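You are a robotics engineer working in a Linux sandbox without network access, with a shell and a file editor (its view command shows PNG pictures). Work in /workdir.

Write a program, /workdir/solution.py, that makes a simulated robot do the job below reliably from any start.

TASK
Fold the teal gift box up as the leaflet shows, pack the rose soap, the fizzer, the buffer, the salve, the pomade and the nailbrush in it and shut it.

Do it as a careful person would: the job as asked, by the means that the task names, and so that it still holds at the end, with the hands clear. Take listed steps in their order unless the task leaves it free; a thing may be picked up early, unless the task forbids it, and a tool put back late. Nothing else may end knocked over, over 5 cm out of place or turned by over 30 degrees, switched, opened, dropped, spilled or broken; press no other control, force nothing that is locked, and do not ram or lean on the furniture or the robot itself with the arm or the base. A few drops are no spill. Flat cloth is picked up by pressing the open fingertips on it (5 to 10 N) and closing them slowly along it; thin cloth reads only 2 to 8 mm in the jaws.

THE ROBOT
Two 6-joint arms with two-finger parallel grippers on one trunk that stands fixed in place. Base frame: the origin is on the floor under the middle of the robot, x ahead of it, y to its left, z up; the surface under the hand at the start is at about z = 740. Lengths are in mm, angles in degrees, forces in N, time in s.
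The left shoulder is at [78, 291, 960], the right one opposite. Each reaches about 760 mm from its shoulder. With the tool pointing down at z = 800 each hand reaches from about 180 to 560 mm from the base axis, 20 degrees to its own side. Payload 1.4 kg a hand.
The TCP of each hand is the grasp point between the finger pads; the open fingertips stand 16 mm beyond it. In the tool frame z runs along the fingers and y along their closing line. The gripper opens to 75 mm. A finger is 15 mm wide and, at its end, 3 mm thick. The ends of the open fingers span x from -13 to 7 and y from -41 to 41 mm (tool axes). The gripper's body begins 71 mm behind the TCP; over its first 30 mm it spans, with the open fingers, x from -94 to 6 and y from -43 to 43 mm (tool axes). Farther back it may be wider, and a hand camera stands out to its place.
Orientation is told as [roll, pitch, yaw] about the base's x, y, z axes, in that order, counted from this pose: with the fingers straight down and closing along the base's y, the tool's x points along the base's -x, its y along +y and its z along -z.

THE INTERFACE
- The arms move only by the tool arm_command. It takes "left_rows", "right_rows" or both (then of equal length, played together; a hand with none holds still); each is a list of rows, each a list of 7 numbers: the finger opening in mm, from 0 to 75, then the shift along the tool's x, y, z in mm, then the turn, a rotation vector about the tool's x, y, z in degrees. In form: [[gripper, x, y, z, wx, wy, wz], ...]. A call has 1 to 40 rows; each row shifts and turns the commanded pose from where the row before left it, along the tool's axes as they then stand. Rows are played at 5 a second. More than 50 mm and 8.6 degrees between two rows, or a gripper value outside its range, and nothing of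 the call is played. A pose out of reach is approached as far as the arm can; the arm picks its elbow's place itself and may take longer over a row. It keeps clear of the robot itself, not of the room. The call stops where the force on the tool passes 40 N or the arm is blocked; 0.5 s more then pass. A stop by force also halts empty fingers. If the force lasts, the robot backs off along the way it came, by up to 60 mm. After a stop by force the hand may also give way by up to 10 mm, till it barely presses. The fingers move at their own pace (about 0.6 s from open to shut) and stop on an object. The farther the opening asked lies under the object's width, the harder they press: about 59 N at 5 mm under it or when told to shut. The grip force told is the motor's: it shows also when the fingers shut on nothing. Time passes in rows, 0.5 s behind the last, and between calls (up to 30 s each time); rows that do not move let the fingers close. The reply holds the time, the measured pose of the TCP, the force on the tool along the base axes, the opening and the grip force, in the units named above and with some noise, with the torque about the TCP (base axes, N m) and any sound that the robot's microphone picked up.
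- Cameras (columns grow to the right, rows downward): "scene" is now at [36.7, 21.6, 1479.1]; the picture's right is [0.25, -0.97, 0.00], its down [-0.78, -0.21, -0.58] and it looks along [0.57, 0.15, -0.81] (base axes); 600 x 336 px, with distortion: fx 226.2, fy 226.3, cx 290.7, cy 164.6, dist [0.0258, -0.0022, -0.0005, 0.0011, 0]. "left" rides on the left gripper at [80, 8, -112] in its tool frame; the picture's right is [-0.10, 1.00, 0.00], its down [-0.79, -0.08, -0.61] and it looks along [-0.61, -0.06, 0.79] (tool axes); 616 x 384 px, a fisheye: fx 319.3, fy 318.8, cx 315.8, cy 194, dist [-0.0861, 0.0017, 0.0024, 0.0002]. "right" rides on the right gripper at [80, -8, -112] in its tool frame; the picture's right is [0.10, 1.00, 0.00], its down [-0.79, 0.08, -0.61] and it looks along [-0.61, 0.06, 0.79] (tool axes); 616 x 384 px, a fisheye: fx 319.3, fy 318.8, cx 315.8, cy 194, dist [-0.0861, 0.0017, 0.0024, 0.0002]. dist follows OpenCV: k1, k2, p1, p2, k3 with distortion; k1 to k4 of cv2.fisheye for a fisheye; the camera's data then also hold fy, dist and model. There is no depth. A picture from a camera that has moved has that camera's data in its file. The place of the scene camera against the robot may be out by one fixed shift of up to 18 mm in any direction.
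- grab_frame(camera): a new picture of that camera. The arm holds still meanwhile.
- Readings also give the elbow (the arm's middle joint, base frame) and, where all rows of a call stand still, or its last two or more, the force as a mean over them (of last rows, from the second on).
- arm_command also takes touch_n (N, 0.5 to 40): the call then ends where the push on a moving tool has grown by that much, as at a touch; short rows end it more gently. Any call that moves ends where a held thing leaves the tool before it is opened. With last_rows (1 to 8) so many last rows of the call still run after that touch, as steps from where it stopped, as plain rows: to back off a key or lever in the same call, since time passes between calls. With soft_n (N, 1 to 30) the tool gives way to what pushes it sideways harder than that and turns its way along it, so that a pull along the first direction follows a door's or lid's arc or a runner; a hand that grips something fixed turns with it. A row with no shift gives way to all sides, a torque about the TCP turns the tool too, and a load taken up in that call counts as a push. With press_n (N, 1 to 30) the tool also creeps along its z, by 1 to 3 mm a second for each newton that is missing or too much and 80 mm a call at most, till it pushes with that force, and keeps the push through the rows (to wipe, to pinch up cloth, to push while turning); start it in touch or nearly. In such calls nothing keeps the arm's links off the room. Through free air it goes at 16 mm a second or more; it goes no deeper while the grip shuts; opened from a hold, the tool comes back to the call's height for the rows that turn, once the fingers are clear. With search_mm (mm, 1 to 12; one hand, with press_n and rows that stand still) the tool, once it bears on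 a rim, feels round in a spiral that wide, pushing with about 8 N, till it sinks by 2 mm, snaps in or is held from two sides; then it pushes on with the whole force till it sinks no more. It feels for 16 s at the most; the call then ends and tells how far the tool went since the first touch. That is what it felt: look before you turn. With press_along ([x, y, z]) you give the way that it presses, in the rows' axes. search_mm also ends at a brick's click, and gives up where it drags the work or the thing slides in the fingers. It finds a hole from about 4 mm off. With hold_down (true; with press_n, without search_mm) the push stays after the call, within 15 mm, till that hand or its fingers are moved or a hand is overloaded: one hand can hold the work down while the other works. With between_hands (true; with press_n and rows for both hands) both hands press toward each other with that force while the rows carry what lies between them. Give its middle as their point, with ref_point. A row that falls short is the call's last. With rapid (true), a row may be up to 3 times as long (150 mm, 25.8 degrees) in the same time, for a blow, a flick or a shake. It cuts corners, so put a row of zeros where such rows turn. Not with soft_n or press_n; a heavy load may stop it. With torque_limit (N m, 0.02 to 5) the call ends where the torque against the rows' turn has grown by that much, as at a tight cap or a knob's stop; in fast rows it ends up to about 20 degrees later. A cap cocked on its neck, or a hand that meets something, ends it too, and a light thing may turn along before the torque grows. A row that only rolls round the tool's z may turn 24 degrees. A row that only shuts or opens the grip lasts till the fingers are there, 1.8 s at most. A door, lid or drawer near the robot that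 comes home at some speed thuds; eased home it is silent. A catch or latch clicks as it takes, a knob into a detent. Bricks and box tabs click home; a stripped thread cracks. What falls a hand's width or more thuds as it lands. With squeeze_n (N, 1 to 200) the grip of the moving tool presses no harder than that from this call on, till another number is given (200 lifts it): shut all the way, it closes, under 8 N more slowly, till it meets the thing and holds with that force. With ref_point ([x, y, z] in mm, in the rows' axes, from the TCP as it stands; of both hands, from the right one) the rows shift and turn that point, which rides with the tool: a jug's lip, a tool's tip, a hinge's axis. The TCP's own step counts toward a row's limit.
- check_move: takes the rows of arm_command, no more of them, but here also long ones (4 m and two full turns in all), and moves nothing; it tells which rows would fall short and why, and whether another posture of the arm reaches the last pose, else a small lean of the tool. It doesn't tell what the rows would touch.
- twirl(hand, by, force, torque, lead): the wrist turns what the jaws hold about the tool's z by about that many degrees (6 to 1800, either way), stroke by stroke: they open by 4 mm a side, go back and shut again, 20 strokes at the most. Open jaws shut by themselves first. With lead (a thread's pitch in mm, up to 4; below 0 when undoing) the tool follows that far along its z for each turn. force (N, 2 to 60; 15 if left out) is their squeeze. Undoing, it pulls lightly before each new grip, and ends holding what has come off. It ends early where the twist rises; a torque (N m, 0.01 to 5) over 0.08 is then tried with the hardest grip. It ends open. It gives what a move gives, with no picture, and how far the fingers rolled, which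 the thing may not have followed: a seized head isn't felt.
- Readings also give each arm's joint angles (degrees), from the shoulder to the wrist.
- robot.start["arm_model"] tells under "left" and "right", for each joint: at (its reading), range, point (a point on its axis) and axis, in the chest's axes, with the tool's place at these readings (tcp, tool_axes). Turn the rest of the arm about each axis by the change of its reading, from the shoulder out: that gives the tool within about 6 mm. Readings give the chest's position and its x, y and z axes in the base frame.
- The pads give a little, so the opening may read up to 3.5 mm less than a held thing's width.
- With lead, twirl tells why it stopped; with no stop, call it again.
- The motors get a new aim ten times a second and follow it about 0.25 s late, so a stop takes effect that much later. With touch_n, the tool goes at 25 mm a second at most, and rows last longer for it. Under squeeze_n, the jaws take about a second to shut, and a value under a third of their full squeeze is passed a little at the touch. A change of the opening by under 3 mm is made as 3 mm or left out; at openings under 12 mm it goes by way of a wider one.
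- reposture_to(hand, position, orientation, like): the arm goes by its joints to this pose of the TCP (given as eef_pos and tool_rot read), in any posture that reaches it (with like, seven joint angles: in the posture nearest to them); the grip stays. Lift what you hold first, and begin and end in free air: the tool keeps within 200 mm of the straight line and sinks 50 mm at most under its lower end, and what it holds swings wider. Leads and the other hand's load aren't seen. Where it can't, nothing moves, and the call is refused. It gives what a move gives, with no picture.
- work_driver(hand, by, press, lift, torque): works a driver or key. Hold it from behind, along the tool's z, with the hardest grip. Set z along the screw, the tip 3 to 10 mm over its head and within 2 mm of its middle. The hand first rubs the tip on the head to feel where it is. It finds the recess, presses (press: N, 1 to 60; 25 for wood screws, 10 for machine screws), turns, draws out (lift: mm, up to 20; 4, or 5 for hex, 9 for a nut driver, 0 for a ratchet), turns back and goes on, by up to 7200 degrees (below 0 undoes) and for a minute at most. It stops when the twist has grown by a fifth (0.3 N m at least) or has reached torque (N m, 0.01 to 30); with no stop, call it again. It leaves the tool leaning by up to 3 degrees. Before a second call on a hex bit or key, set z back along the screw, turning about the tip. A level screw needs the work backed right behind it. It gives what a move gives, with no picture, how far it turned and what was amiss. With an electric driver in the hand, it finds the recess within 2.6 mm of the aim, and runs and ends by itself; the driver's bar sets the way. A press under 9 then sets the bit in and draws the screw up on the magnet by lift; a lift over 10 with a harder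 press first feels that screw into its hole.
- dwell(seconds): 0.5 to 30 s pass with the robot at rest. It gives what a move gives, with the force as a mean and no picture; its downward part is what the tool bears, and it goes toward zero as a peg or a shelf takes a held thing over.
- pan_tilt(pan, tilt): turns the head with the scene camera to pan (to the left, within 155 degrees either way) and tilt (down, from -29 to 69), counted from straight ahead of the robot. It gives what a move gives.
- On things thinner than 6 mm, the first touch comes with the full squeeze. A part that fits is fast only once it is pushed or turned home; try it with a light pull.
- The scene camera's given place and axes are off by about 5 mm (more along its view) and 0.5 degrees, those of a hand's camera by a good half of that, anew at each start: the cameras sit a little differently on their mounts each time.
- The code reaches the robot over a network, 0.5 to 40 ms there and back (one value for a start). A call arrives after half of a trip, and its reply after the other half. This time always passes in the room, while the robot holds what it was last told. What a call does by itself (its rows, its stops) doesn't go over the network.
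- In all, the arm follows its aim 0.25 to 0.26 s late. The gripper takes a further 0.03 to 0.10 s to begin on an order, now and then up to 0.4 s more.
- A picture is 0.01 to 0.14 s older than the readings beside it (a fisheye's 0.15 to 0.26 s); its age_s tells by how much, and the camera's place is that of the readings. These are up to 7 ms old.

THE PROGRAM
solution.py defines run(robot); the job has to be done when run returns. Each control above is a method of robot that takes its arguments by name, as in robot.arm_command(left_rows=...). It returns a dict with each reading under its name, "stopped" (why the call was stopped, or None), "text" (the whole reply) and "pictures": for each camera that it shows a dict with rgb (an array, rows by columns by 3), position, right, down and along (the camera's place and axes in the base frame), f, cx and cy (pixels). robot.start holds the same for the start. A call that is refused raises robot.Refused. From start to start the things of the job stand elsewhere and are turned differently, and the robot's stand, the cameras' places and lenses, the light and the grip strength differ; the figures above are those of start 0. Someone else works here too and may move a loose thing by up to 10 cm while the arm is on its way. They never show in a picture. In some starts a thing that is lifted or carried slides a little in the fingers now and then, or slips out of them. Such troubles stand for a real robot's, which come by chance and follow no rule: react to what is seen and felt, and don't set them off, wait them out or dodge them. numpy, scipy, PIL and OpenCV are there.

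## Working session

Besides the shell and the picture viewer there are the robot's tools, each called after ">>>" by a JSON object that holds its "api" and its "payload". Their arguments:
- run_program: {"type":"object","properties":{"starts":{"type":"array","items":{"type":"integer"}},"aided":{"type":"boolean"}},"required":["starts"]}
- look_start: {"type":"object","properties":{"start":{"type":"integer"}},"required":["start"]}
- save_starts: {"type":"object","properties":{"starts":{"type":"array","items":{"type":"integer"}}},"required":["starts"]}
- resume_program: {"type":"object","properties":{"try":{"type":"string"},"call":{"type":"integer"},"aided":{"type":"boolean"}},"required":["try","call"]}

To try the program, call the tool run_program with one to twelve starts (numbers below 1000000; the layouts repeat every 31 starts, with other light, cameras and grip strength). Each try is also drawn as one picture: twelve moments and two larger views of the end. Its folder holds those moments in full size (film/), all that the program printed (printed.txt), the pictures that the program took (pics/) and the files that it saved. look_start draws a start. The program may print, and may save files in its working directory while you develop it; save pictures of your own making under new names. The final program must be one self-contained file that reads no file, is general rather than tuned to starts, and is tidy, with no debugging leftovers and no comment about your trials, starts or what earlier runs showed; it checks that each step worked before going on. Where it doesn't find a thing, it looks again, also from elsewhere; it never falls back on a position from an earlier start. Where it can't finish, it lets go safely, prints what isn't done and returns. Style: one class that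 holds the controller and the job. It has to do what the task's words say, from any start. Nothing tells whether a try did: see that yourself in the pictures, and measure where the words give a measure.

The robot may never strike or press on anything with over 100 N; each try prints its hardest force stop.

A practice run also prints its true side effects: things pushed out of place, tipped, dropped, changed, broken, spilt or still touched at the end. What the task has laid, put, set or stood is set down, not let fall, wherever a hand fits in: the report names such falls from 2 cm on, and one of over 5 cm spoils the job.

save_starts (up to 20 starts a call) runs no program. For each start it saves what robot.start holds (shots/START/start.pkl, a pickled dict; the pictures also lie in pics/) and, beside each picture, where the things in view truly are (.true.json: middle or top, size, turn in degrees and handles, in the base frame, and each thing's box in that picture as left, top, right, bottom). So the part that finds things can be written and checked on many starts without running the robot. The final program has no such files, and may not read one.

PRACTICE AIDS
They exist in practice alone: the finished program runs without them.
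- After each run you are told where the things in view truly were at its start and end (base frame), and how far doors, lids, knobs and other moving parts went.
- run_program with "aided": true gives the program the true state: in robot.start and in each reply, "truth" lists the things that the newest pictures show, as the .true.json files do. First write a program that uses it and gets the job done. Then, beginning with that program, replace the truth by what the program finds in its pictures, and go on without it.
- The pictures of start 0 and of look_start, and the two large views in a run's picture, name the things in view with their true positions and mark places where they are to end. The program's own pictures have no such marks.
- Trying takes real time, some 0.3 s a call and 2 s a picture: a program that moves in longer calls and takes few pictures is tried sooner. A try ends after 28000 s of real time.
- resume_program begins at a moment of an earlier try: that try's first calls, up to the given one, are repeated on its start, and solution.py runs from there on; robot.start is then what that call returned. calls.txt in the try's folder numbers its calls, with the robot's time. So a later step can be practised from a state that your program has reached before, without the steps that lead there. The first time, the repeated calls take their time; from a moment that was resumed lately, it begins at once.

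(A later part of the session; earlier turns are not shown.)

```bash
cd /workdir && cat src/c_sight.py src/d_fold.py
```

```text
    # ------------------------------------------------------------------- sight

    def snap(self, camera):
        """Take a picture and give it the camera's calibrated place."""
        self.wait()
        picture = self.robot.grab_frame(camera=camera)["pictures"][camera]
        rgb = np.asarray(picture["rgb"], np.float32)
        r, g, b = cv2.split(cv2.GaussianBlur(rgb, (0, 0), 0.7))
        u, _, v = np.linalg.svd(np.column_stack([picture[k] for k in ("right", "down", "along")]))
        view = SimpleNamespace(
            camera=camera,
            rgb=rgb,
            teal=np.clip((np.minimum(g, b) - r - 0.3 * abs(g - b)) / (g + b + 10) / 0.22, 0, 1),
            focal=np.array([picture["f"], picture.get("fy", picture["f"])]),
            centre=np.array([picture["cx"], picture["cy"]]),
            distortion=np.array(picture.get("dist", [0.0] * 5), float),
            fisheye=picture.get("model") == "fisheye",
            mount=frame(u @ v, picture["position"]),
            arms=np.vstack([self.spheres(hand) for hand in SIDE]),
        )
        if camera in SIDE:
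            view.joints = self.joints(camera)
            p, R = forward_kinematics(camera, view.joints)[:2]
            view.mount = np.linalg.inv(frame(R, p)) @ view.mount
        T = self.camera_frame(view)
        view.axes, view.eye = T[:3, :3], T[:3, 3]
        return view

    def camera_frame(self, view, cal=None):
        if view.camera == "scene":
            return self.head @ view.mount
        cal = self.arms[view.camera].cal if cal is None else cal
        p, R, _ = true_pose(view.camera, view.joints, cal)
        return frame(R, p) @ view.mount @ frame(turn(cal[15:18]), cal[18:21])

    @staticmethod
    def laid_flat(box):
        """The nearest pose in which the box's floor lies on the table."""
        x = unit(box[:3, 0] * [1, 1, 0])
        y = np.cross(EZ, x) * np.sign(np.linalg.det(box))
        return frame(np.column_stack([x, y, EZ]), [*box[:2, 3], TABLE])

    def box_guesses(self, view, yaws):
        """Poses in which the box covers the picture's largest teal patch, the best first."""
        count, labels, stats, _ = cv2.connectedComponentsWithStats(np.uint8(view.teal > 0.5))
        pixels = np.argwhere(np.ones(labels.shape)[::4, ::4]) * 4
        rays = sight_lines(view, pixels[:, ::-1])
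        spots = at_height(view, rays, TABLE)
        near = (abs(spots[:, :2] - [420, 0]) < [330, 520]).all(1) & unhidden(view, rays)
        rays, spots, labels = rays[near], spots[near], labels[tuple(pixels[near].T)]
        if not labels.any():
            return []
        patch = labels == np.bincount(labels)[1:].argmax() + 1
        guesses = []
        for yaw in yaws:
            box = frame(turn(yaw * EZ) @ self.box[:3, :3], spots[patch].mean(0))
            for _ in range(2):
                covered = np.isfinite(cast(view.eye, rays, panel_frames(box, self.angles))).any(0)
                if covered.any():
                    box[:3, 3] += spots[patch].mean(0) - spots[covered].mean(0)
            guesses.append(((covered != patch).sum(), box))
        return [box for _, box in sorted(guesses, key=lambda guess: guess[0])]

    @staticmethod
    def scan_creases(view, fit, pivot, spread, names):
        """Improve a fit by trying every angle for some of the creases."""
        for name in sorted(names, key=CREASES.index):
            support = {}
            for angle in np.arange(0.0, 121.0, 4.0):
                frames = panel_frames(fit.box, {**fit.angles, name: angle})
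                points, away, _, clear = outline(view, frames)
                found = find_edges(view, points, away, clear, 4)[1] if clear.any() else clear
                support[angle] = (found - 0.4) @ clear
            for angle in sorted(support, key=support.get)[-2:]:
                other = fit_box(view, fit.box, {**fit.angles, name: angle}, pivot, spread, (6, 4, 3))
                fit = max(fit, other, key=lambda fit: fit.support)
        return fit

    def find_box(self, yaws=range(-40, 41, 10), changed=()):
        """With both arms out of the way, find the box in the scene camera's picture."""
        self.park(*SIDE)
        doubt = 1.0 if np.allclose(self.head, np.eye(4)) else 0.01
        loose = 0.1 + 10.0 * np.isin(CREASES, changed)
        spread = np.r_[20, 20, doubt * np.array([12, 0.5, 0.5]), 8, loose]
        for pan, tilt in ((0, 62), (15, 52), (-15, 52)):
            self.reading = self.robot.pan_tilt(pan=pan, tilt=tilt)
            view = self.snap("scene")
            fits = [
                fit_box(view, box, self.angles, box[:3, 3], spread, (10, 6, 4, 2, 2))
                for box in self.box_guesses(view, yaws)[:4] + [self.box]
            ]
            fit = max(fits, key=lambda fit: fit.support)
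            fit = self.scan_creases(view, fit, fit.box[:3, 3], spread, changed)
            self.fit = fit
            if fit.quality > 0.7:
                self.box, self.angles = self.laid_flat(fit.box), {**fit.angles, **self.locked}
                self.head = self.box @ np.linalg.inv(fit.box) @ self.head
                return
        raise RuntimeError("the box cannot be found")

    def look(self, hand, *changed):
        """Measure the box from a hand's camera; changed are creases that were just worked."""
        self.worked.update(changed)
        self.feel_command(hand)
        view = self.snap(hand)
        tip = self.pose(hand)[0]
        loose = [0.3 + 0.03 * abs(self.angles[n]) * (n not in self.locked) for n in CREASES]
        loose += 15.0 * np.isin(CREASES, changed)
        loose += 6.0 * np.array([" ear" in n and PANELS[n].parent in changed for n in CREASES])
        spread = np.r_[8, 8, 2.5, 0.4, 0.4, 3, loose]
        fit = fit_box(view, self.box, self.angles, tip, spread, (30, 16, 8, 4, 3))
        fit = self.scan_creases(view, fit, tip, spread, changed)
        self.fit = fit
        if fit.quality < 0.6:
            raise RuntimeError("the box is not where it was")
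        self.arms[hand].box, self.box = fit.box, self.laid_flat(fit.box)
        self.angles = {**fit.angles, **self.locked}

    def viewpoints(self, hand, count):
        """Well spread postures from which a hand's camera sees much of the flat blank."""
        random = np.random.default_rng(1)
        postures = []
        for _ in range(1500):
            heading = turn(EZ * (random.uniform(-115, 115) - 30 * SIDE[hand]))
            R = turn([*random.uniform(-32, 32, 2), 0]) @ heading @ tool_axes(-EZ, -EX)
            target = place(self.box, [random.uniform(-70, 70), random.uniform(-110, 250), 0])
            eye = target - R @ [-0.4, 0.0, 0.92] * random.uniform(190, 300)
            tip = eye - R @ [80.0, 0.0, -128.0]
            q = self.solve(hand, tip, R)
            if tip[2] > TABLE + 55 and tip[1] * SIDE[hand] > -120 and joint_margin(q) > 5:
                x = self.spheres(hand, q)[:-12, 0]
                if x.max() < 530 and x.min() > 150 and self.headroom(hand, q, 55.0, EDGES.points) > 0:
                    postures.append((eye[2], q))
        postures = np.array([q for _, q in sorted(postures, key=lambda entry: -entry[0])])
        chosen = list(postures[:1])
        while len(chosen) < min(count, len(postures)):
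            apart = np.linalg.norm((postures[:, None] - chosen) * [1, 1, 1, 1, 1.5, 0.7], axis=2)
            chosen.append(postures[apart.min(1).argmax()])
        return chosen[:1] + sorted(chosen[1:], key=lambda q: q[5] * -np.sign(chosen[0][5]))

    def calibrate_arm(self, hand):
        """Learn the arm's and its camera's errors from pictures of the flat blank."""
        arm = self.arms[hand]
        spread = np.r_[25, 25, 15, 4, 4, 4, [0.1] * len(CREASES)]
        sightings = []

        def misfit(cal):
            errors = [(cal - CAL_MEAN) / CAL_SPREAD]
            for view, tip, box, weight in sightings:
                moved = frame(view.axes, view.eye) @ np.linalg.inv(self.camera_frame(view, cal))
                D = moved @ self.box @ np.linalg.inv(box)
                errors.append(weight @ np.r_[place(D, tip) - tip, turn_vector(D[:3, :3])])
            return np.concatenate(errors)

        for q in self.viewpoints(hand, 12):
            self.add_swing(hand, q, opening=0.0)
            self.play()
            view, tip = self.snap(hand), self.pose(hand)[0]
            fit = fit_box(view, self.box, self.angles, tip, spread, (50, 40, 25, 12, 6, 3, 3))
            if fit.quality > 0.65:
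                seen = np.linalg.inv(fit.information[:6, :6] + np.diag(spread[:6] ** -2))
                doubt = seen + np.diag([0.4] * 3 + [0.08] * 3) ** 2
                sightings.append((view, tip, fit.box, np.linalg.cholesky(np.linalg.inv(doubt)).T))
                arm.cal = least_squares(misfit, arm.cal, loss="soft_l1", f_scale=2, max_nfev=8).x
        self.park(hand)
        self.misfit = misfit(arm.cal)
        return len(sightings) >= 8 and np.median(abs(misfit(arm.cal))) < 1.8

    def calibrate(self):
        """Find the flat blank and calibrate both arms on it."""
        self.find_box(range(0, 360, 10))
        self.box[:3, 0] *= np.sign(self.box[0, 0])
        self.lid_hand = "left" if self.box[1, 1] > 0 else "right"
        self.front_hand = OTHER[self.lid_hand]
        for hand in SIDE:
            for _ in range(3):
                before = self.box
                calibrated = self.calibrate_arm(hand)
                self.find_box()
                if calibrated and abs((self.box - before) * [200, 200, 0, 1]).max() < 2.5:
                    break
            else:
                raise RuntimeError(f"the {hand} arm cannot be calibrated")

    # ----------------------------------------------------------------- folding

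    def slant(self, hand, *spots):
        """Finger and camera directions, in the box frame, for work at some spots.

        The tool leans toward its shoulder, no more than it must.
        """
        out = place(self.box, np.mean(spots, 0)) - SHOULDER[hand]
        out = self.box[:3, :3].T @ unit(out * [1, 1, 0])
        slants = [(out * sin(lean) - EZ * cos(lean), -out) for lean in range(0, 45, 4)]
        spots = [spot + z * EZ for spot in spots for z in (0, 70)]
        return max(slants, key=lambda s: min(18, *(self.margin(hand, spot, *s) for spot in spots)))

    def hold(self, hand, spot, force, slant=None):
        """Press the box to the table with a fingertip."""
        spot = np.array([*spot, CARD])
        slant = slant or self.slant(hand, spot)
        self.hover(hand, spot + 75 * EZ, *slant, opening=0.0)
        self.look(hand)
        self.add_reach(hand, spot + 5 * EZ, *slant, step=10.0)
        self.reach(hand, spot, *slant, push=-force * EZ, step=2.0)

    def withdraw(self, *hands):
        for hand in hands:
            self.lift(hand)
        self.park(*hands)

    def station(self, name):
        """The pose in which the box is within reach for a part of the work."""
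        (x, inset, y), mirror = STATIONS[name], SIDE[self.lid_hand]
        x = max(x, self.table.edge + inset)
        return frame(np.diag([1.0, mirror, 1.0]), [x, y * mirror, TABLE])

    def slide_blank(self, station):
        """Slide the blank to a station, with a fingertip of each hand pressed on it."""
        spots = {self.front_hand: CARD * EZ - 25 * EY, self.lid_hand: CARD * EZ + 190 * EY}
        goal = self.station(station)
        for _ in range(6):
            self.find_box()
            start = self.box
            ways = {hand: place(goal, spot) - place(start, spot) for hand, spot in spots.items()}
            far = max(np.linalg.norm(way) for way in ways.values())
            if far < 12:
                return
            slants = {}
            for hand, spot in spots.items():
                slants[hand] = self.slant(hand, spot, spot + 1.2 * ways[hand] @ start[:3, :3])
                self.hover(hand, spot + 70 * EZ, *slants[hand], opening=0.0)
            for hand, spot in spots.items():
                self.look(hand)
                self.reach(hand, spot + 4 * EZ, *slants[hand], step=10.0)
            for hand, spot in spots.items():
                self.add_reach(hand, spot, *slants[hand], push=-7 * EZ, step=1.6)
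            self.play()
            twist = turn_vector(goal[:3, :3] @ start[:3, :3].T)
            for hand, spot in spots.items():
                first = self.pose(hand, q=self.arms[hand].goal)[0] - place(start, spot)
                pull = 4 * ways[hand] / max(np.linalg.norm(ways[hand]), 15)
                self.add_line(hand, push=pull * 0.99 - 7 * EZ)
                for t in np.linspace(0, 1.15 + 7 / far, int(far / 8) + 3)[1:]:
                    box = frame(turn(twist * t) @ start[:3, :3], (start + (goal - start) * t)[:3, 3])
                    self.add_line(hand, place(box, spot) + first)
            self.play()
            for hand in spots:
                self.add_line(hand, self.pose(hand)[0] + 3 * EZ, push=np.zeros(3))
            self.play()
            for hand in spots:
                self.lift(hand)
            self.box = goal
        raise RuntimeError("the blank does not slide into place")

    @staticmethod
    def pinch_pose(plan, roll, gap, height=0.0, back=None):
        """One fingertip stands back from a crease; the other is rolled up about it."""
        outward, tilt = plan.panel.outward, plan.twist * max(roll - 10, 0)
        across = outward * cos(roll) + EZ * sin(roll)
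        along = (outward * sin(roll) - EZ * cos(roll)) * cos(tilt) + plan.side * sin(tilt)
        height += CARD / 2 + 2 * sin(roll) + 4 * abs(sin(tilt))
        anchor = plan.spot - (back or plan.back) * outward + height * EZ
        return anchor, along, plan.side, -across * gap / 2

    @staticmethod
    def pinch_gap(plan, roll, angle):
        """The opening at which such a pinch holds its panel at an angle."""
        ahead = angle - roll
        if ahead < 90:
            return plan.back * cos(roll) + plan.panel.length * cos(ahead) + CARD / 2 * sin(ahead)
        return (CARD / 2 + plan.back * sin(angle) + CARD * cos(angle)) / sin(ahead)

    def plan_pinch(self, hand, name, goal, liked=EZ):
        """The pinch, among places along a crease, in which the hand can roll farthest."""
        panel, angle = PANELS[name], max(self.angles[name], 0.0)
        tangent = np.cross(EZ, panel.outward)
        plans = []
        for shift, side, twist in product(range(-36, 37, 18), (tangent, -tangent), (0, -0.5, 0.5)):
            for roll in range(58 if angle < LOW else 46, 9, -4):
                plan = SimpleNamespace(panel=panel, angle=angle, side=side, twist=twist, roll=roll)
                plan.spot = panel.crease + shift * tangent
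                plan.back, plan.goal = 5.0, roll + angle
                if angle >= LOW:
                    back = (panel.length - 12) * sin(goal - roll) / sin(roll)
                    plan.back, plan.goal = min(back, 48.0, 68 - panel.length * cos(angle)), goal
                poses = [ABOVE, (-6, 70, 8), (10, 70, 15), (roll, 70)]
                poses.append((roll, self.pinch_gap(plan, roll, plan.goal)))
                worst = min(self.margin(hand, *self.pinch_pose(plan, *pose)) for pose in poses)
                if worst > 2:
                    plan.merit = roll + 0.1 * min(worst, 20) + 5 * side @ liked
                    plan.merit -= 0.02 * abs(shift) + 6 * abs(twist)
                    plans.append(plan)
                    break
        if not plans:
            raise RuntimeError(f"the {name} is out of reach")
        return max(plans, key=lambda plan: plan.merit)

    def pinch(self, hand, plan, dip):
        """Pin the card at a crease with one finger and fold the panel up with the other.

        dip is how much lower than the pinning fingertip the other one is set.
        Gives the angle that the panel was folded to.
        """
        pose, gap_at = partial(self.pinch_pose, plan), partial(self.pinch_gap, plan)
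        width = gap_at(0, plan.angle)
        gap, level = min(75.0, width + 10), -np.degrees(dip / width)
        above = 8 + plan.panel.length * sin(plan.angle)
        self.add_reach(hand, *pose(level, gap, above), opening=gap, step=10.0)
        self.reach(hand, *pose(level, gap, 7), step=10.0)
        self.settle(hand, 2.5)
        self.add_reach(hand, *pose(level, gap), push=-4.0 * EZ, step=1.2)
        self.reach(hand, *pose(level, gap), push=-20.0 * EZ, step=6.0)
        roll = (self.pry if plan.angle < LOW else self.bend_over)(hand, plan, level)
        held = self.opening(hand)
        reached = min(np.arange(roll, 180.0), key=lambda angle: abs(gap_at(roll, angle) - held - 4))
        for gap in np.linspace(held, 70, 6)[1:]:
            self.add_reach(hand, *pose(roll, gap), opening=gap, push=-5.0 * EZ * (gap < 70))
        self.add_reach(hand, *pose(max(roll - 10, 10), 70, 15))
        self.reach(hand, *pose(*ABOVE), opening=75.0)
        return 0.0 if plan.angle < 15 and held < width - 20 else reached

    def pry(self, hand, plan, level):
        """Take a low panel between its crease and its edge, and roll it up."""
        pose = partial(self.pinch_pose, plan)
        plan.back = 0.0
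        width = self.pinch_gap(plan, 0, plan.angle)
        self.reach(hand, *pose(level, width - 2), opening=width - 20, squeeze=24.0)
        self.wait()
        for roll in np.minimum([2, 15, 30, 45, 60], plan.roll):
            self.reach(hand, *pose(roll, self.opening(hand) + 2), step=5.0, squeeze=15.0)
            lost = plan.angle < 15 and self.opening(hand) < width - 15
            if roll == plan.roll or lost:
                return roll

    def bend_over(self, hand, plan, level):
        """Close the fingers while rolling, so that the outer one pushes a raised panel over."""
        closing = 8.0
        for roll in np.minimum([level, 3, 8, 14, 21, 28, 35, 42] + [50] * 6, plan.roll):
            gap = self.opening(hand)
            angle = plan.goal if roll == plan.roll else min(plan.goal, roll + 78)
            asked = max(gap - closing - 10, self.pinch_gap(plan, roll, angle) - 4)
            pose = self.pinch_pose(plan, roll, max(gap - closing, asked) + 2)
            self.reach(hand, *pose, opening=asked, push=-20.0 * EZ, step=4.0, squeeze=13.0)
            closing = np.clip(gap - self.opening(hand), 0, 8)
            if roll == plan.roll and closing < 1:
                break
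        return roll

    def fold(self, hand, name, rest, limit):
        """Fold a panel over, at most to limit, until it stays near the angle rest."""
        side, misses = EZ, 0
        for _ in range(12):
            angle = self.angles[name]
            goal = min(limit if angle > 50 else 125, 18 + rest / self.set_share)
            plan = self.plan_pinch(hand, name, goal, side)
            if side @ plan.side < 0.5:
                side = plan.side
                self.hover(hand, *self.pinch_pose(plan, *ABOVE), opening=75.0)
                self.look(hand, name)
                continue
            reached = self.pinch(hand, plan, CARD + 1 + misses % 3 if angle < 8 else 1.5)
            self.angles[name] = max(angle, (reached - 18) * self.set_share)
            self.look(hand, name)
            if reached > goal - 6 and angle >= LOW:
                self.set_share = float(np.clip(self.angles[name] / (goal - 18), 0.5, 0.9))
            misses += self.angles[name] < angle + 3
            if self.angles[name] > rest - 4 or goal == limit < reached + 8:
                break
        if self.angles[name] < rest - 20:
            raise RuntimeError(f"the {name} does not stay up")

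    def fold_side_wall(self, name):
        self.slide_blank(name)
        self.fold(self.front_hand, name, 80, 134)

    def ear_pose(self, name, angle, height=0.0):
        """The fingers stand astride an ear, which is turned to an angle."""
        panel = PANELS[name]
        wall = (self.angles[panel.parent] + 86) / 2
        T = panel_frames(np.eye(4), {**self.angles, name: angle, panel.parent: wall})[name]
        way = np.sign(panel.crease[0])
        side = way * (panel.outward * cos(max(angle, 20)) - way * EX * sin(max(angle, 20)))
        top = place(T, [144 * way, *panel.crease[1:]] + 38 * panel.outward)
        return top + height * EZ, -EZ, side, 19 * EZ - 6 * side

    def fold_ear(self, hand, name):
        """Turn an ear in between the nearly shut fingers, which spares the wall that bears it."""
        pose = partial(self.ear_pose, name)
        self.hover(hand, *pose(30, 40), opening=60.0)
        self.look(hand, name)
        for goal in (147, 152, 156):
            angle = max(self.angles[name], 0.0)
            if angle > 62:
                return
            self.add_reach(hand, *pose(angle, 25), opening=70.0)
            self.reach(hand, *pose(angle), step=8.0)
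            self.settle(hand, 5.0)
            self.grip(hand, 5.0)
            for now in np.linspace(angle, goal, 16):
                self.add_reach(hand, *pose(now))
            self.play()
            for now in np.linspace(goal, 75, 8):
                self.add_reach(hand, *pose(now), opening=5.0 if now > 115 else 18.0)
            self.reach(hand, *pose(75, 45), opening=50.0, step=8.0)
            self.angles[name] = 72.0
            self.look(hand, name)
        raise RuntimeError(f"the {name} does not stay in")

    def fold_ears(self):
        self.slide_blank("ears")
        for end, hand, y in (("front", self.front_hand, 200), ("back", self.lid_hand, -160)):
            self.hold(OTHER[hand], (0, y), 12.0)
            for side in ("far", "near"):
                self.fold_ear(hand, f"{side} {end} ear")
            self.withdraw(*SIDE)
```

```bash
cd /workdir && cat src/e_tray.py src/g_job.py src/z_dev.py
```

```text
    # -------------------------------------------------- front wall, back wall, lid

    @staticmethod
    def rolled(y, z, roll, gap=0.0):
        """A fingertip on the box's midline, rolled toward the lid.

        With a positive gap the finger nearer the lid is meant, with a negative one the other.
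        """
        R = turn(roll * EX)
        return np.array([0.0, y, z]), R @ -EZ, -EX, R @ EY * gap / 2

    def outside(self, name, distance, clear=0.0, **angles):
        """The y and z of a point on a panel's outer face, some distance from its crease."""
        angles = {key.replace("_", " "): angle for key, angle in angles.items()}
        T, panel = panel_frames(np.eye(4), {**self.angles, **angles})[name], PANELS[name]
        return place(T, panel.crease + distance * panel.outward - (CARD / 2 + clear) * EZ)[1:]

    def crease_inner_wall(self):
        self.slide_blank("front wall")
        self.fold(self.front_hand, "inner wall", 58, 165)
        self.park(self.front_hand)

    def raise_front_wall(self):
        """Lift the front wall by its crease until a finger fits under it, then push it up."""
        hand = self.front_hand

        def pose(angle, distance, roll=40, height=0):
            y, z = self.outside("front wall", distance, front_wall=angle)
            return self.rolled(y, z + height, roll, -75)

        self.hold(self.lid_hand, (-15, 30), 20.0, self.rolled(0, 0, -18)[1:3])
        self.hover(hand, *pose(0, 90, height=60), opening=75.0)
        self.look(hand, "front wall", "inner wall")
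        self.add_reach(hand, *pose(0, 90, height=25), step=10.0)
        self.reach(hand, *pose(0, 70, height=7), step=10.0)
        if self.angles["front wall"] < 20:
            self.reach(hand, *pose(0, 66, height=2), push=-3 * EZ, step=1.5)
            self.reach(hand, *pose(0, 50, height=2), push=4 * EY - EZ, step=3.0)
            for angle in range(10, 61, 10):
                self.add_reach(hand, *pose(angle, 52), push=turn(-angle * EX) @ [0, 2, 3], step=4.0)
            self.play()
            self.add_reach(hand, *pose(30, 75), push=0 * EZ, step=6.0)
        self.reach(hand, *pose(8, 62, 50), step=6.0)
        for angle, roll in ((12, 50), (30, 50), (45, 50), (60, 48), (75, 45), (90, 42)):
            push = turn(-angle * EX) @ EZ * (2 + angle / 30)
            self.add_reach(hand, *pose(angle, 38, roll), push=push, step=4.0)
        self.play()
        self.insist(hand, 12.0)

    def roll_in(self):
        """Press the inner wall down over the ears, which draws the sides in, and pinch it flat."""
        hand = self.front_hand
        for roll, gap in ((58, 75), (58, 55), (44, 48)):
            self.add_reach(hand, *self.rolled(-83, 40, roll, -gap), opening=gap, step=4.0)
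        self.play(squeeze_n=20.0)
        for z, roll, gap, force in ((66, 34, 47, 3), (60, 24, 46, 7), (57, 12, 50, 10)):
            pose = self.rolled(-45, z, roll, gap)
            self.add_reach(hand, *pose, opening=gap, push=-force * EZ, step=3.0)
        for force in range(11, 34, 2):
            pose = self.rolled(-45, 60 - force, 0, 55)
            self.reach(hand, *pose, opening=55.0, push=-force * EZ, step=3.0)
            if self.in_box(hand)[2] < 22:
                break
        else:
            raise RuntimeError("the inner wall does not go down")
        self.reach(hand, *self.rolled(-47, 11, 0, 55), push=-EZ, step=6.0)
        for gap in (48, 42, 36):
            self.add_reach(hand, *self.rolled(-47, 11, 0, gap), opening=gap, step=3.0)
        for gap in (30, 24, 18, 13, 9):
            self.reach(hand, *self.rolled(-83, 10, 0, -gap), opening=gap - 4, step=2.0, squeeze=35.0)
        self.grip(hand, 0.0, 45.0)
        self.wait()
        if not 6 < self.opening(hand) < 11.5:
            raise RuntimeError("the inner wall does not lie flat")

    def lock_tabs(self):
        """Press on the rim while the pinch keeps the tabs over their slots, until they click."""
        hand, presser = self.front_hand, self.lid_hand
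        slant = turn(-22 * EX) @ turn(-5 * EY) @ -EZ, turn(240 * EZ) @ EX
        self.lift(presser, 90)
        self.add_reach(presser, [-50, 20, 90], *slant)
        self.reach(presser, [-64, -76, 78], *slant)
        self.reach(presser, [-64, -77, 63], *slant, step=6.0)
        self.settle(presser)
        self.reach(presser, [-64, -77, 56], *slant, push=-5 * EZ, step=1.5)
        self.clicks = 0
        for force in (15, 20, 24, 27, 30, 33, 33):
            self.grip(hand, 13.0)
            self.grip(hand, 0.0, 8.0)
            self.reach(presser, [-64, -77, 54], *slant, push=-force * EZ, step=3.0)
            self.wait()
            if self.clicks >= 2:
                break
        else:
            raise RuntimeError("the tabs do not click home")
        self.locked = dict.fromkeys(TRAY, 89.5)
        self.angles.update(self.locked)
        self.move(presser, push=0 * EZ)
        self.reach(presser, [-60, -20, 110], *slant)
        self.grip(hand, 40.0)
        self.park(presser)
        self.lift(hand, 85)

    def fold_front(self):
        self.raise_front_wall()
        self.worked.add("rim")
        self.roll_in()
        self.lock_tabs()

    def take_tray(self, station):
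        """Take the tray by its front wall and slide it to a station."""
        hand, arm, goal = self.front_hand, self.arms[self.front_hand], self.station(station)
        self.hover(hand, *self.rolled(-78, 85, 0), opening=45.0)
        self.look(hand)
        self.reach(hand, *self.rolled(-78, 18, 0), step=8.0)
        self.settle(hand, 2.0)
        self.grip(hand, 0.0, 25.0)
        arm.box, self.box = goal @ np.linalg.inv(self.box) @ arm.box, goal
        self.reach(hand, *self.rolled(-78, 18, 0), step=6.0)
        self.look(hand)

    def leave_tray(self):
        self.move(self.front_hand, push=0 * EZ)
        self.grip(self.front_hand, 30.0)
        self.lift(self.front_hand, 90)

    def slide_tray(self, station):
        if abs((self.box - self.station(station)) * [200, 200, 0, 1]).max() > 10:
            self.park(self.lid_hand)
            self.take_tray(station)
            self.leave_tray()
        self.park(self.front_hand)

    def fold_on_lid(self, name, rest, limit):
        self.slide_tray(name)
        self.fold(self.lid_hand, name, rest, limit)

    def tuck_back_ears(self):
        """Push the back ears right in: while they stick out they jam the back wall."""
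        hand = self.lid_hand
        self.move(self.front_hand, push=-15 * EZ)
        for name, way in (("far back ear", 1), ("near back ear", -1)):
            slant = np.array([0.25 + 0.25 * way, -0.3, -1]), -EX
            self.hover(hand, [48 * way, 118, 80], *slant, opening=0.0)
            self.look(hand, name)
            if self.angles[name] < 86:
                self.add_reach(hand, [48 * way, 118, 28], *slant, step=8.0)
                self.add_reach(hand, [48 * way, 80, 28], *slant, step=6.0)
                self.add_reach(hand, [58 * way, 48, 28], *slant, step=6.0)
                self.reach(hand, [85 * way, 30, 28], *slant, push=3 * way * EX, step=4.0)
                self.add_reach(hand, [55 * way, 50, 28], *slant, push=0 * EX, step=8.0)
                self.lift(hand, 85)
                self.look(hand, name)
            if self.angles[name] < 84:
                raise RuntimeError(f"the {name} does not stay in")
        self.move(self.front_hand, push=0 * EZ)

    def raise_back_wall(self):
        """Tilt the tray to get a finger under the lid, and push the back wall up with it."""
        holder, hand = self.front_hand, self.lid_hand
        self.worked.add("back wall")
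        if self.angles["back wall"] > 35:
            return
        self.park(hand)
        self.take_tray("lid")
        self.tuck_back_ears()
        self.hover(hand, *self.rolled(325, 75, -60), opening=0.0)
        self.look(hand)
        self.reach(holder, *self.rolled(-85, 19, 22), step=5.0)
        self.add_reach(hand, *self.rolled(310, 33, -60), step=10.0)
        self.reach(hand, *self.rolled(240, 33, -60), step=10.0)
        self.add_reach(hand, *self.rolled(236, 72, -60), step=5.0)
        self.reach(holder, *self.rolled(-78, 18, 0), step=5.0)
        self.move(holder, push=-12 * EZ)
        for back, lid, distance, roll, force in (
            (35, 12, 120, -60, 1),
            (48, 13, 100, -65, 1),
            (60, 8, 50, -65, 2),
            (70, 3, 10, -62, 3),
            (90, 0, 10, -58, 4),
        ):
            pose = self.rolled(*self.outside("lid", distance, 3, back_wall=back, lid=lid), roll)
            self.reach(hand, *pose, push=turn(back * EX) @ EZ * force, step=6.0)
        for distance, clear in ((20, 3), (135, 15)):
            pose = self.rolled(*self.outside("lid", distance, clear, back_wall=53, lid=0), -66)
            self.reach(hand, *pose, push=0 * EZ, step=8.0)
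        self.reach(hand, *self.rolled(290, 125, -68))
        self.leave_tray()
        self.angles.update({"back wall": 54.0, "lid": 0.0})
        self.look(holder, "back wall")
        if self.angles["back wall"] < 35:
            raise RuntimeError("the back wall does not stay up")

    def bring_lid_over(self):
        """Push the lid most of the way over, with the other hand on the rim to steady the box."""
        front, hand = self.front_hand, self.lid_hand
        self.hover(front, *self.rolled(-85, 85, 50, -6), opening=0.0)
        self.look(front, "back wall", "lid")
        self.reach(front, *self.rolled(-79, 60, 50, -6), step=8.0)
        self.settle(front)
        self.reach(front, *self.rolled(-79, 52, 50, -6), push=-5 * EZ, step=1.5)
        self.reach(front, *self.rolled(-79, 52, 50, -6), push=2 * EY - 15 * EZ, step=4.0)
        self.hover(hand, *self.rolled(290, 125, -68), height=70.0, opening=0.0)
        self.reach(hand, *self.rolled(*self.outside("lid", 135, 15), -68))
        for back, lid, distance, roll, force in (
            (54, 0, 135, -68, 0),
            (72, 5, 132, -64, 1),
            (90, 15, 126, -58, 1),
            (91, 32, 120, -48, 1),
            (91, 48, 115, -40, 1.5),
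            (91, 64, 110, -35, 2),
        ):
            lid = max(lid, self.angles["lid"])
            y, z = self.outside("lid", distance, 1, back_wall=back, lid=lid)
            push = turn((back + lid) * EX) @ EZ * force
            self.add_reach(hand, *self.rolled(y, z, roll), push=push, step=5.0)
        self.play()
        self.move(front, push=0 * EZ)
        self.add_reach(front, *self.rolled(-85, 62, 55), step=4.0)
        self.add_reach(front, *self.rolled(-120, 75, 55), step=8.0)
        self.reach(front, *self.rolled(-120, 125, 35))
        self.angles.update({"back wall": 90.0, "lid": 64.0})
        self.look(front, "lid")
        if not 56 < self.angles["lid"] < 72:
            raise RuntimeError("the lid does not come over")

    def add_fork(self, lid, flap, slope, force, above=0.0):
        """Queue a move of the front hand with one finger on the lid and the other on its flap."""
        y, z = self.outside("flap", 20, 1, back_wall=90, lid=lid, flap=flap)
        gap = (20 * sin(flap) - 2.5 * cos(flap) + CARD) / sin(slope)
        push = force * np.array([0, sin(lid), -cos(lid)]) - min(force, 0.5) * EZ
        pose = self.rolled(y, z + above, slope + lid - 90, -gap)
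        self.add_reach(self.front_hand, *pose, opening=gap, push=push, step=4.0)

    def tuck_flap(self):
        """Bend the flap in against a finger behind the box, and lower it behind the front wall.

        The flap is left springy, because it is its pressure on that wall that keeps the lid shut.
        """
        front, back = self.front_hand, self.lid_hand
        lid, flap = self.angles["lid"], self.angles["flap"]
        self.grip(front, 32.0, 60.0)
        self.add_fork(lid, flap, 42, 0, above=18.0)
        self.play()
        self.settle(front)
        self.add_fork(67, flap, 42, 0.5)
        self.play()
        self.lift(back, 125)
        self.add_reach(back, *self.rolled(105, 80, -50))
        self.add_reach(back, *self.rolled(100, 42, -55), step=8.0)
        self.reach(back, *self.rolled(86, 42, -55), step=3.0)
        for force in np.arange(1.0, 7.0, 0.7):
            self.add_fork(70, min(62 + 14 * force, 106), min(40 + 4 * force, 52), force)
            self.add_line(back, push=-force * EY, step=0.5)
            self.play()
            if force > 3 and self.in_box(back)[1] - self.in_box(front)[1] < 156:
                break
        self.add_fork(80, 106, 52, force)
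        self.play()
        self.add_line(back, push=0 * EY, step=1.5)
        for roll, gap in ((36, 34), (30, 39), (24, 44), (18, 50)):
            pose = self.rolled(-52, 73, roll, gap)
            self.add_reach(front, *pose, opening=gap, push=-2 * EZ, step=5.0)
        self.reach(front, *self.rolled(-54, 53, 15, 50), push=-2 * EZ, step=3.0)
        self.insist(front, 8.0)
        self.reach(back, *self.rolled(125, 75, -50))
        self.lift(front, 110)
        self.angles.update({"lid": 90.0, "flap": 90.0})

    def shut(self):
        self.worked |= {"back wall", "lid"}
        if self.angles["back wall"] + self.angles["lid"] < 175:
            self.slide_tray("lid")
            self.bring_lid_over()
            self.tuck_flap()
        self.park(self.lid_hand)
        self.hover(self.front_hand, *self.rolled(-70, 110, 30), opening=75.0)
        self.wait(3.0)
        self.look(self.front_hand, "back wall", "lid")
        if self.angles["back wall"] + self.angles["lid"] < 175:
            raise RuntimeError("the lid does not stay shut")

    # --------------------------------------------------------------------- job

    def let_go(self):
        """Stop pressing and gripping, and take both hands out of the way."""
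        for hand, arm in self.arms.items():
            if arm.queue:
                self.resync(hand)
        for hand in (self.front_hand, self.lid_hand):
            with suppress(RuntimeError):
                p, R = self.pose(hand)
                self.move(hand, push=0 * EZ)
                if self.opening(hand) > 1.5 and self.reading[hand + "_finger_force"] > 2:
                    self.grip(hand, self.opening(hand) + 14)
                self.move(hand, p - max(TABLE + 60 - p[2], 30) * R[:, 2], R, TIP, step=8.0)
        with suppress(RuntimeError):
            self.park(*SIDE)

    def attempt(self, step):
        """Do a step; after a mishap let go, find the box again and start the step anew."""
        self.worked = set()
        for tries_left in range(4, -1, -1):
            try:
                if tries_left < 4 and self.table:
                    self.find_box(changed=list(self.worked))
                return step()
            except RuntimeError as mishap:
                self.mishap(mishap)
                self.let_go()
                if not tries_left:
                    raise

    def steps(self):
        return {
            "calibrate": self.calibrate,
            "clear_table": self.clear_table,
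            "far_wall": partial(self.fold_side_wall, "far wall"),
            "near_wall": partial(self.fold_side_wall, "near wall"),
            "ears": self.fold_ears,
            "inner": self.crease_inner_wall,
            "front": self.fold_front,
            "near_wing": partial(self.fold_on_lid, "near wing", 93, 170),
            "far_wing": partial(self.fold_on_lid, "far wing", 93, 170),
            "flap": partial(self.fold_on_lid, "flap", 50, 105),
            "back_wall": self.raise_back_wall,
            "pack": self.pack,
            "shut": self.shut,
        }


import pickle, os, sys, time, traceback
np.set_printoptions(precision=1, suppress=True, linewidth=200)
TRUE = {'left side':'near wall','right side':'far wall','wall top':'rim','lid flap':'flap','left lid wing':'near wing','right lid wing':'far wing'}
QUIET=False
class Spy:
    def __init__(s, r, n): s.r=r; s.start=r.start; s.Refused=r.Refused; s.n=n; s.log=[]; s.seen={}; s.new={}; s.things={}
    def __getattr__(s, k):
        def f(**a):
            o=getattr(s.r,k)(**a); s.n+=1; s.log.append((s.n,k,a,o))
            ex=[l for l in o['text'].split('\n') if not l.startswith(('time','left_','right_','chest','head','left joints','right joints'))]
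            if k=='arm_command' and 'left the tool' in o['text']: print('L',end='')
            elif k in('arm_command','dwell') and [l for l in ex if not l.startswith('stops so far')]: print('  !!',s.n,' | '.join(ex)[:260])
            for t in o.get('truth',[]):
                n=t['name'][14:]; n=TRUE.get(n,n).replace('left','near').replace('right','far')
                if 'now' in t and abs(s.seen.get(n,0)-t['now'])>1.4: s.seen[n]=t['now']; s.new[n]='%.0f'%t['now']
                if 'teal' not in t['name'] and 'centre' in t: s.things[t['name']]=t
                if t['name']=='teal gift box':
                    b=np.array([*t['centre'][:2],t['yaw'],t['tilt']])
                    if abs(b-s.seen.get('box',0)).max()>1.5: s.seen['box']=b; s.new['box']='%g,%g,y%g,t%g'%tuple(b)
            return o
        return f
    def news(s):
        o=' '.join(f'{k}={v}' for k,v in s.new.items()); s.new={}; return o
class Dev(BoxPacker):
    def play(s, **o):
        hs=[h for h,a in s.arms.items() if a.queue]
        try: super().play(**o)
        finally:
            f=sys._getframe(1)
            while f.f_code.co_name in('move','reach','hover','lift','settle'): f=f.f_back
            for h in hs[-1:]:
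                a=s.arms[h]
                if not QUIET and a.box is not None and f.f_code.co_name not in('park','feel_command','calibrate_arm','slide_blank'):
                    B=a.box[:3,:3].T; r=lambda v:' '.join('%.0f'%x for x in v)
                    if 'roll' in f.f_locals and f.f_code.co_name in('bend_over','pry'):
                        e=B@(s.pose(h,a.point)[0]-s.pose(h,a.point,a.goal)[0]); (f.f_locals['roll']>20 and 'reached' not in f.f_locals) and print('[%.0f g%.0f f%.0f %s]'%(f.f_locals['roll'],s.opening(h),s.reading[h+'_finger_force'],' '.join(v for k,v in s.robot.new.items() if k!='box')),end=''); s.robot.new={k:v for k,v in s.robot.new.items() if k=='box'}; continue
                    if f.f_code.co_name in('pinch','pry','bend_over','fold'): continue
                    print(' .',s.robot.n,f.f_code.co_name+('%.0f'%f.f_locals['now'] if 'now' in f.f_locals else ''),h[0],'at',r(s.in_box(h)),'e',r(B@(s.pose(h,a.point)[0]-s.pose(h,a.point,a.goal)[0])),'F',r(B@s.force(h)),'g%.0f/%.0f f%.0f'%(s.opening(h),a.opening,s.reading[h+'_finger_force']),s.robot.news())
    def look(s,h,*c):
        s.fit=None; keep(s,str(s.robot.n))
        try: return super().look(h,*c)
        finally:
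            f=s.fit
            if f and not QUIET: print(' look',s.robot.n,h[0],'q%.2f'%f.quality,*['%s~%.0f'%(n,f.angles[n])+'(%.0f)'%s.robot.seen.get(n,0) for n in c],s.robot.news())
            elif f and QUIET==1.5 and (c or f.quality<.8): print('',*['%.0f(%.0f)'%(f.angles[n],s.robot.seen.get(n,0)) for n in c],end='' if f.quality>.8 else '@%dq%.2f'%(s.robot.n,f.quality))
    def find_box(s,*a,**k):
        keep(s,str(s.robot.n))
        try: super().find_box(*a,**k); s.off=s.box[:2,3]-s.robot.seen.get('box',s.box[:2,3])[:2]
        finally: print(' F%.0f,%.0f/%.0f'%(*s.box[:2,3],np.degrees(np.arctan2(s.box[1,0],s.box[0,0])))+('' if s.fit.quality>.85 else '@%dq%.2f'%(s.robot.n,s.fit.quality)),end='')
    def miss(s,i):
        t=s.robot.things.get(i.name)
        if not t: return '%s@%.0f,%.0f/%.0f'%(i.name[:3],*i.spot,i.yaw)
        m=90 if i.length==i.width else 180
        return '%s%+.0f%+.0f'%(i.name[:3],*(i.spot-t['centre'][:2]-s.off))+('' if i.round else '/%.0f'%((i.yaw-t['yaw']+m/2)%m-m/2))+(' TILT%d'%t['tilt'] if t['tilt']>5 else '')
    off=0
    def mishap(s,e): print('\n MISHAP',s.robot.n,str(e)[:90],[(f.name,f.lineno) for f in traceback.extract_tb(e.__traceback__)[1:] if f.name not in('play','reach','move')][-4:]); MISHAPS.append((s.robot.n,str(e)[:40]))
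    def find_items(s):
        super().find_items()
        if not QUIET or not hasattr(s,'told'): s.told=1; print(' items',s.robot.n,'edge%.0f'%s.table.edge,*[s.miss(i) for i in s.items if not i.packed])
    def inspect(s,h,i):
        keep(s,str(s.robot.n))
        try: super().inspect(h,i)
        finally:
            if QUIET is not True: print(' [%d %s %.2f'%(s.robot.n,h[0],LAST[0]),s.miss(i),end=']')
    def touch_down(s,h,*a):
        z=super().touch_down(h,*a)
        if QUIET is not True: print(' z%+.0f'%z,end='')
        return z
    def take(s,h,i,p):
        try: super().take(h,i,p)
        finally:
            if QUIET is not True: print(' p%.0f g%.0f/%d f%.0f'%(np.degrees(np.arcsin(-p.take.R[2,0])),s.opening(h),p.span,s.reading[h+'_finger_force']),end='')
    def give(s,*a):
        try: super().give(*a)
        finally:
            if QUIET is not True: print()
    def rake(s,h,i): print(' RAKE',i.name,i.spot); super().rake(h,i)
    def calibrate_arm(s,h):
        ok=super().calibrate_arm(h); print(' cal',ok,(len(s.misfit)-21)//6,'%.1f'%np.mean(s.misfit**2),s.arms[h].cal[[3,6]],end=''); return ok
marks={}; MISHAPS=[]
LAST=[0]; fit_item0=fit_item
def fit_item(*a):
    r=fit_item0(*a); LAST[0]=r[0]; return r
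def keep(d,name): marks[name]=pickle.dumps({**{k:v for k,v in d.__dict__.items() if k not in('robot','fit','misfit')},'n':d.robot.n})
def restore(d,st):
    for h,a in st.pop('arms',{}).items(): d.arms[h].__dict__.update(a.__dict__)
    d.__dict__.update(st)
def run(robot):
    st=pickle.loads(STATE) if STATE else {'n':0}
    spy=Spy(robot,st.pop('n')); d=Dev(spy); restore(d,st)
    try:
        S=d.steps(); names=STEPS or list(S)
        if names[-1].endswith('+'): names=names[:-1]+list(S)[list(S).index(names[-1][:-1]):]
        for name in names:
            print('\n==',name,spy.n,end='')
            keep(d,name)
            (d.attempt(S[name]) if RETRY else S[name]()) if name in S else getattr(d,name)() if hasattr(d,name) else globals()[name](d)
        keep(d,'end'); print('== end',spy.n)
    except Exception as e:
        print('\nFAILED',spy.n,repr(e),[(f.name,f.lineno) for f in traceback.extract_tb(e.__traceback__)[1:]])
    print('mishaps',MISHAPS)
    print('last',{k:(round(v) if k!='box' else v) for k,v in spy.seen.items()})
    if 'mock' not in vars(type(robot)): pickle.dump(marks,open('marks.pkl','wb')); pickle.dump((robot.start,spy.log),open('log.pkl','wb'))
```

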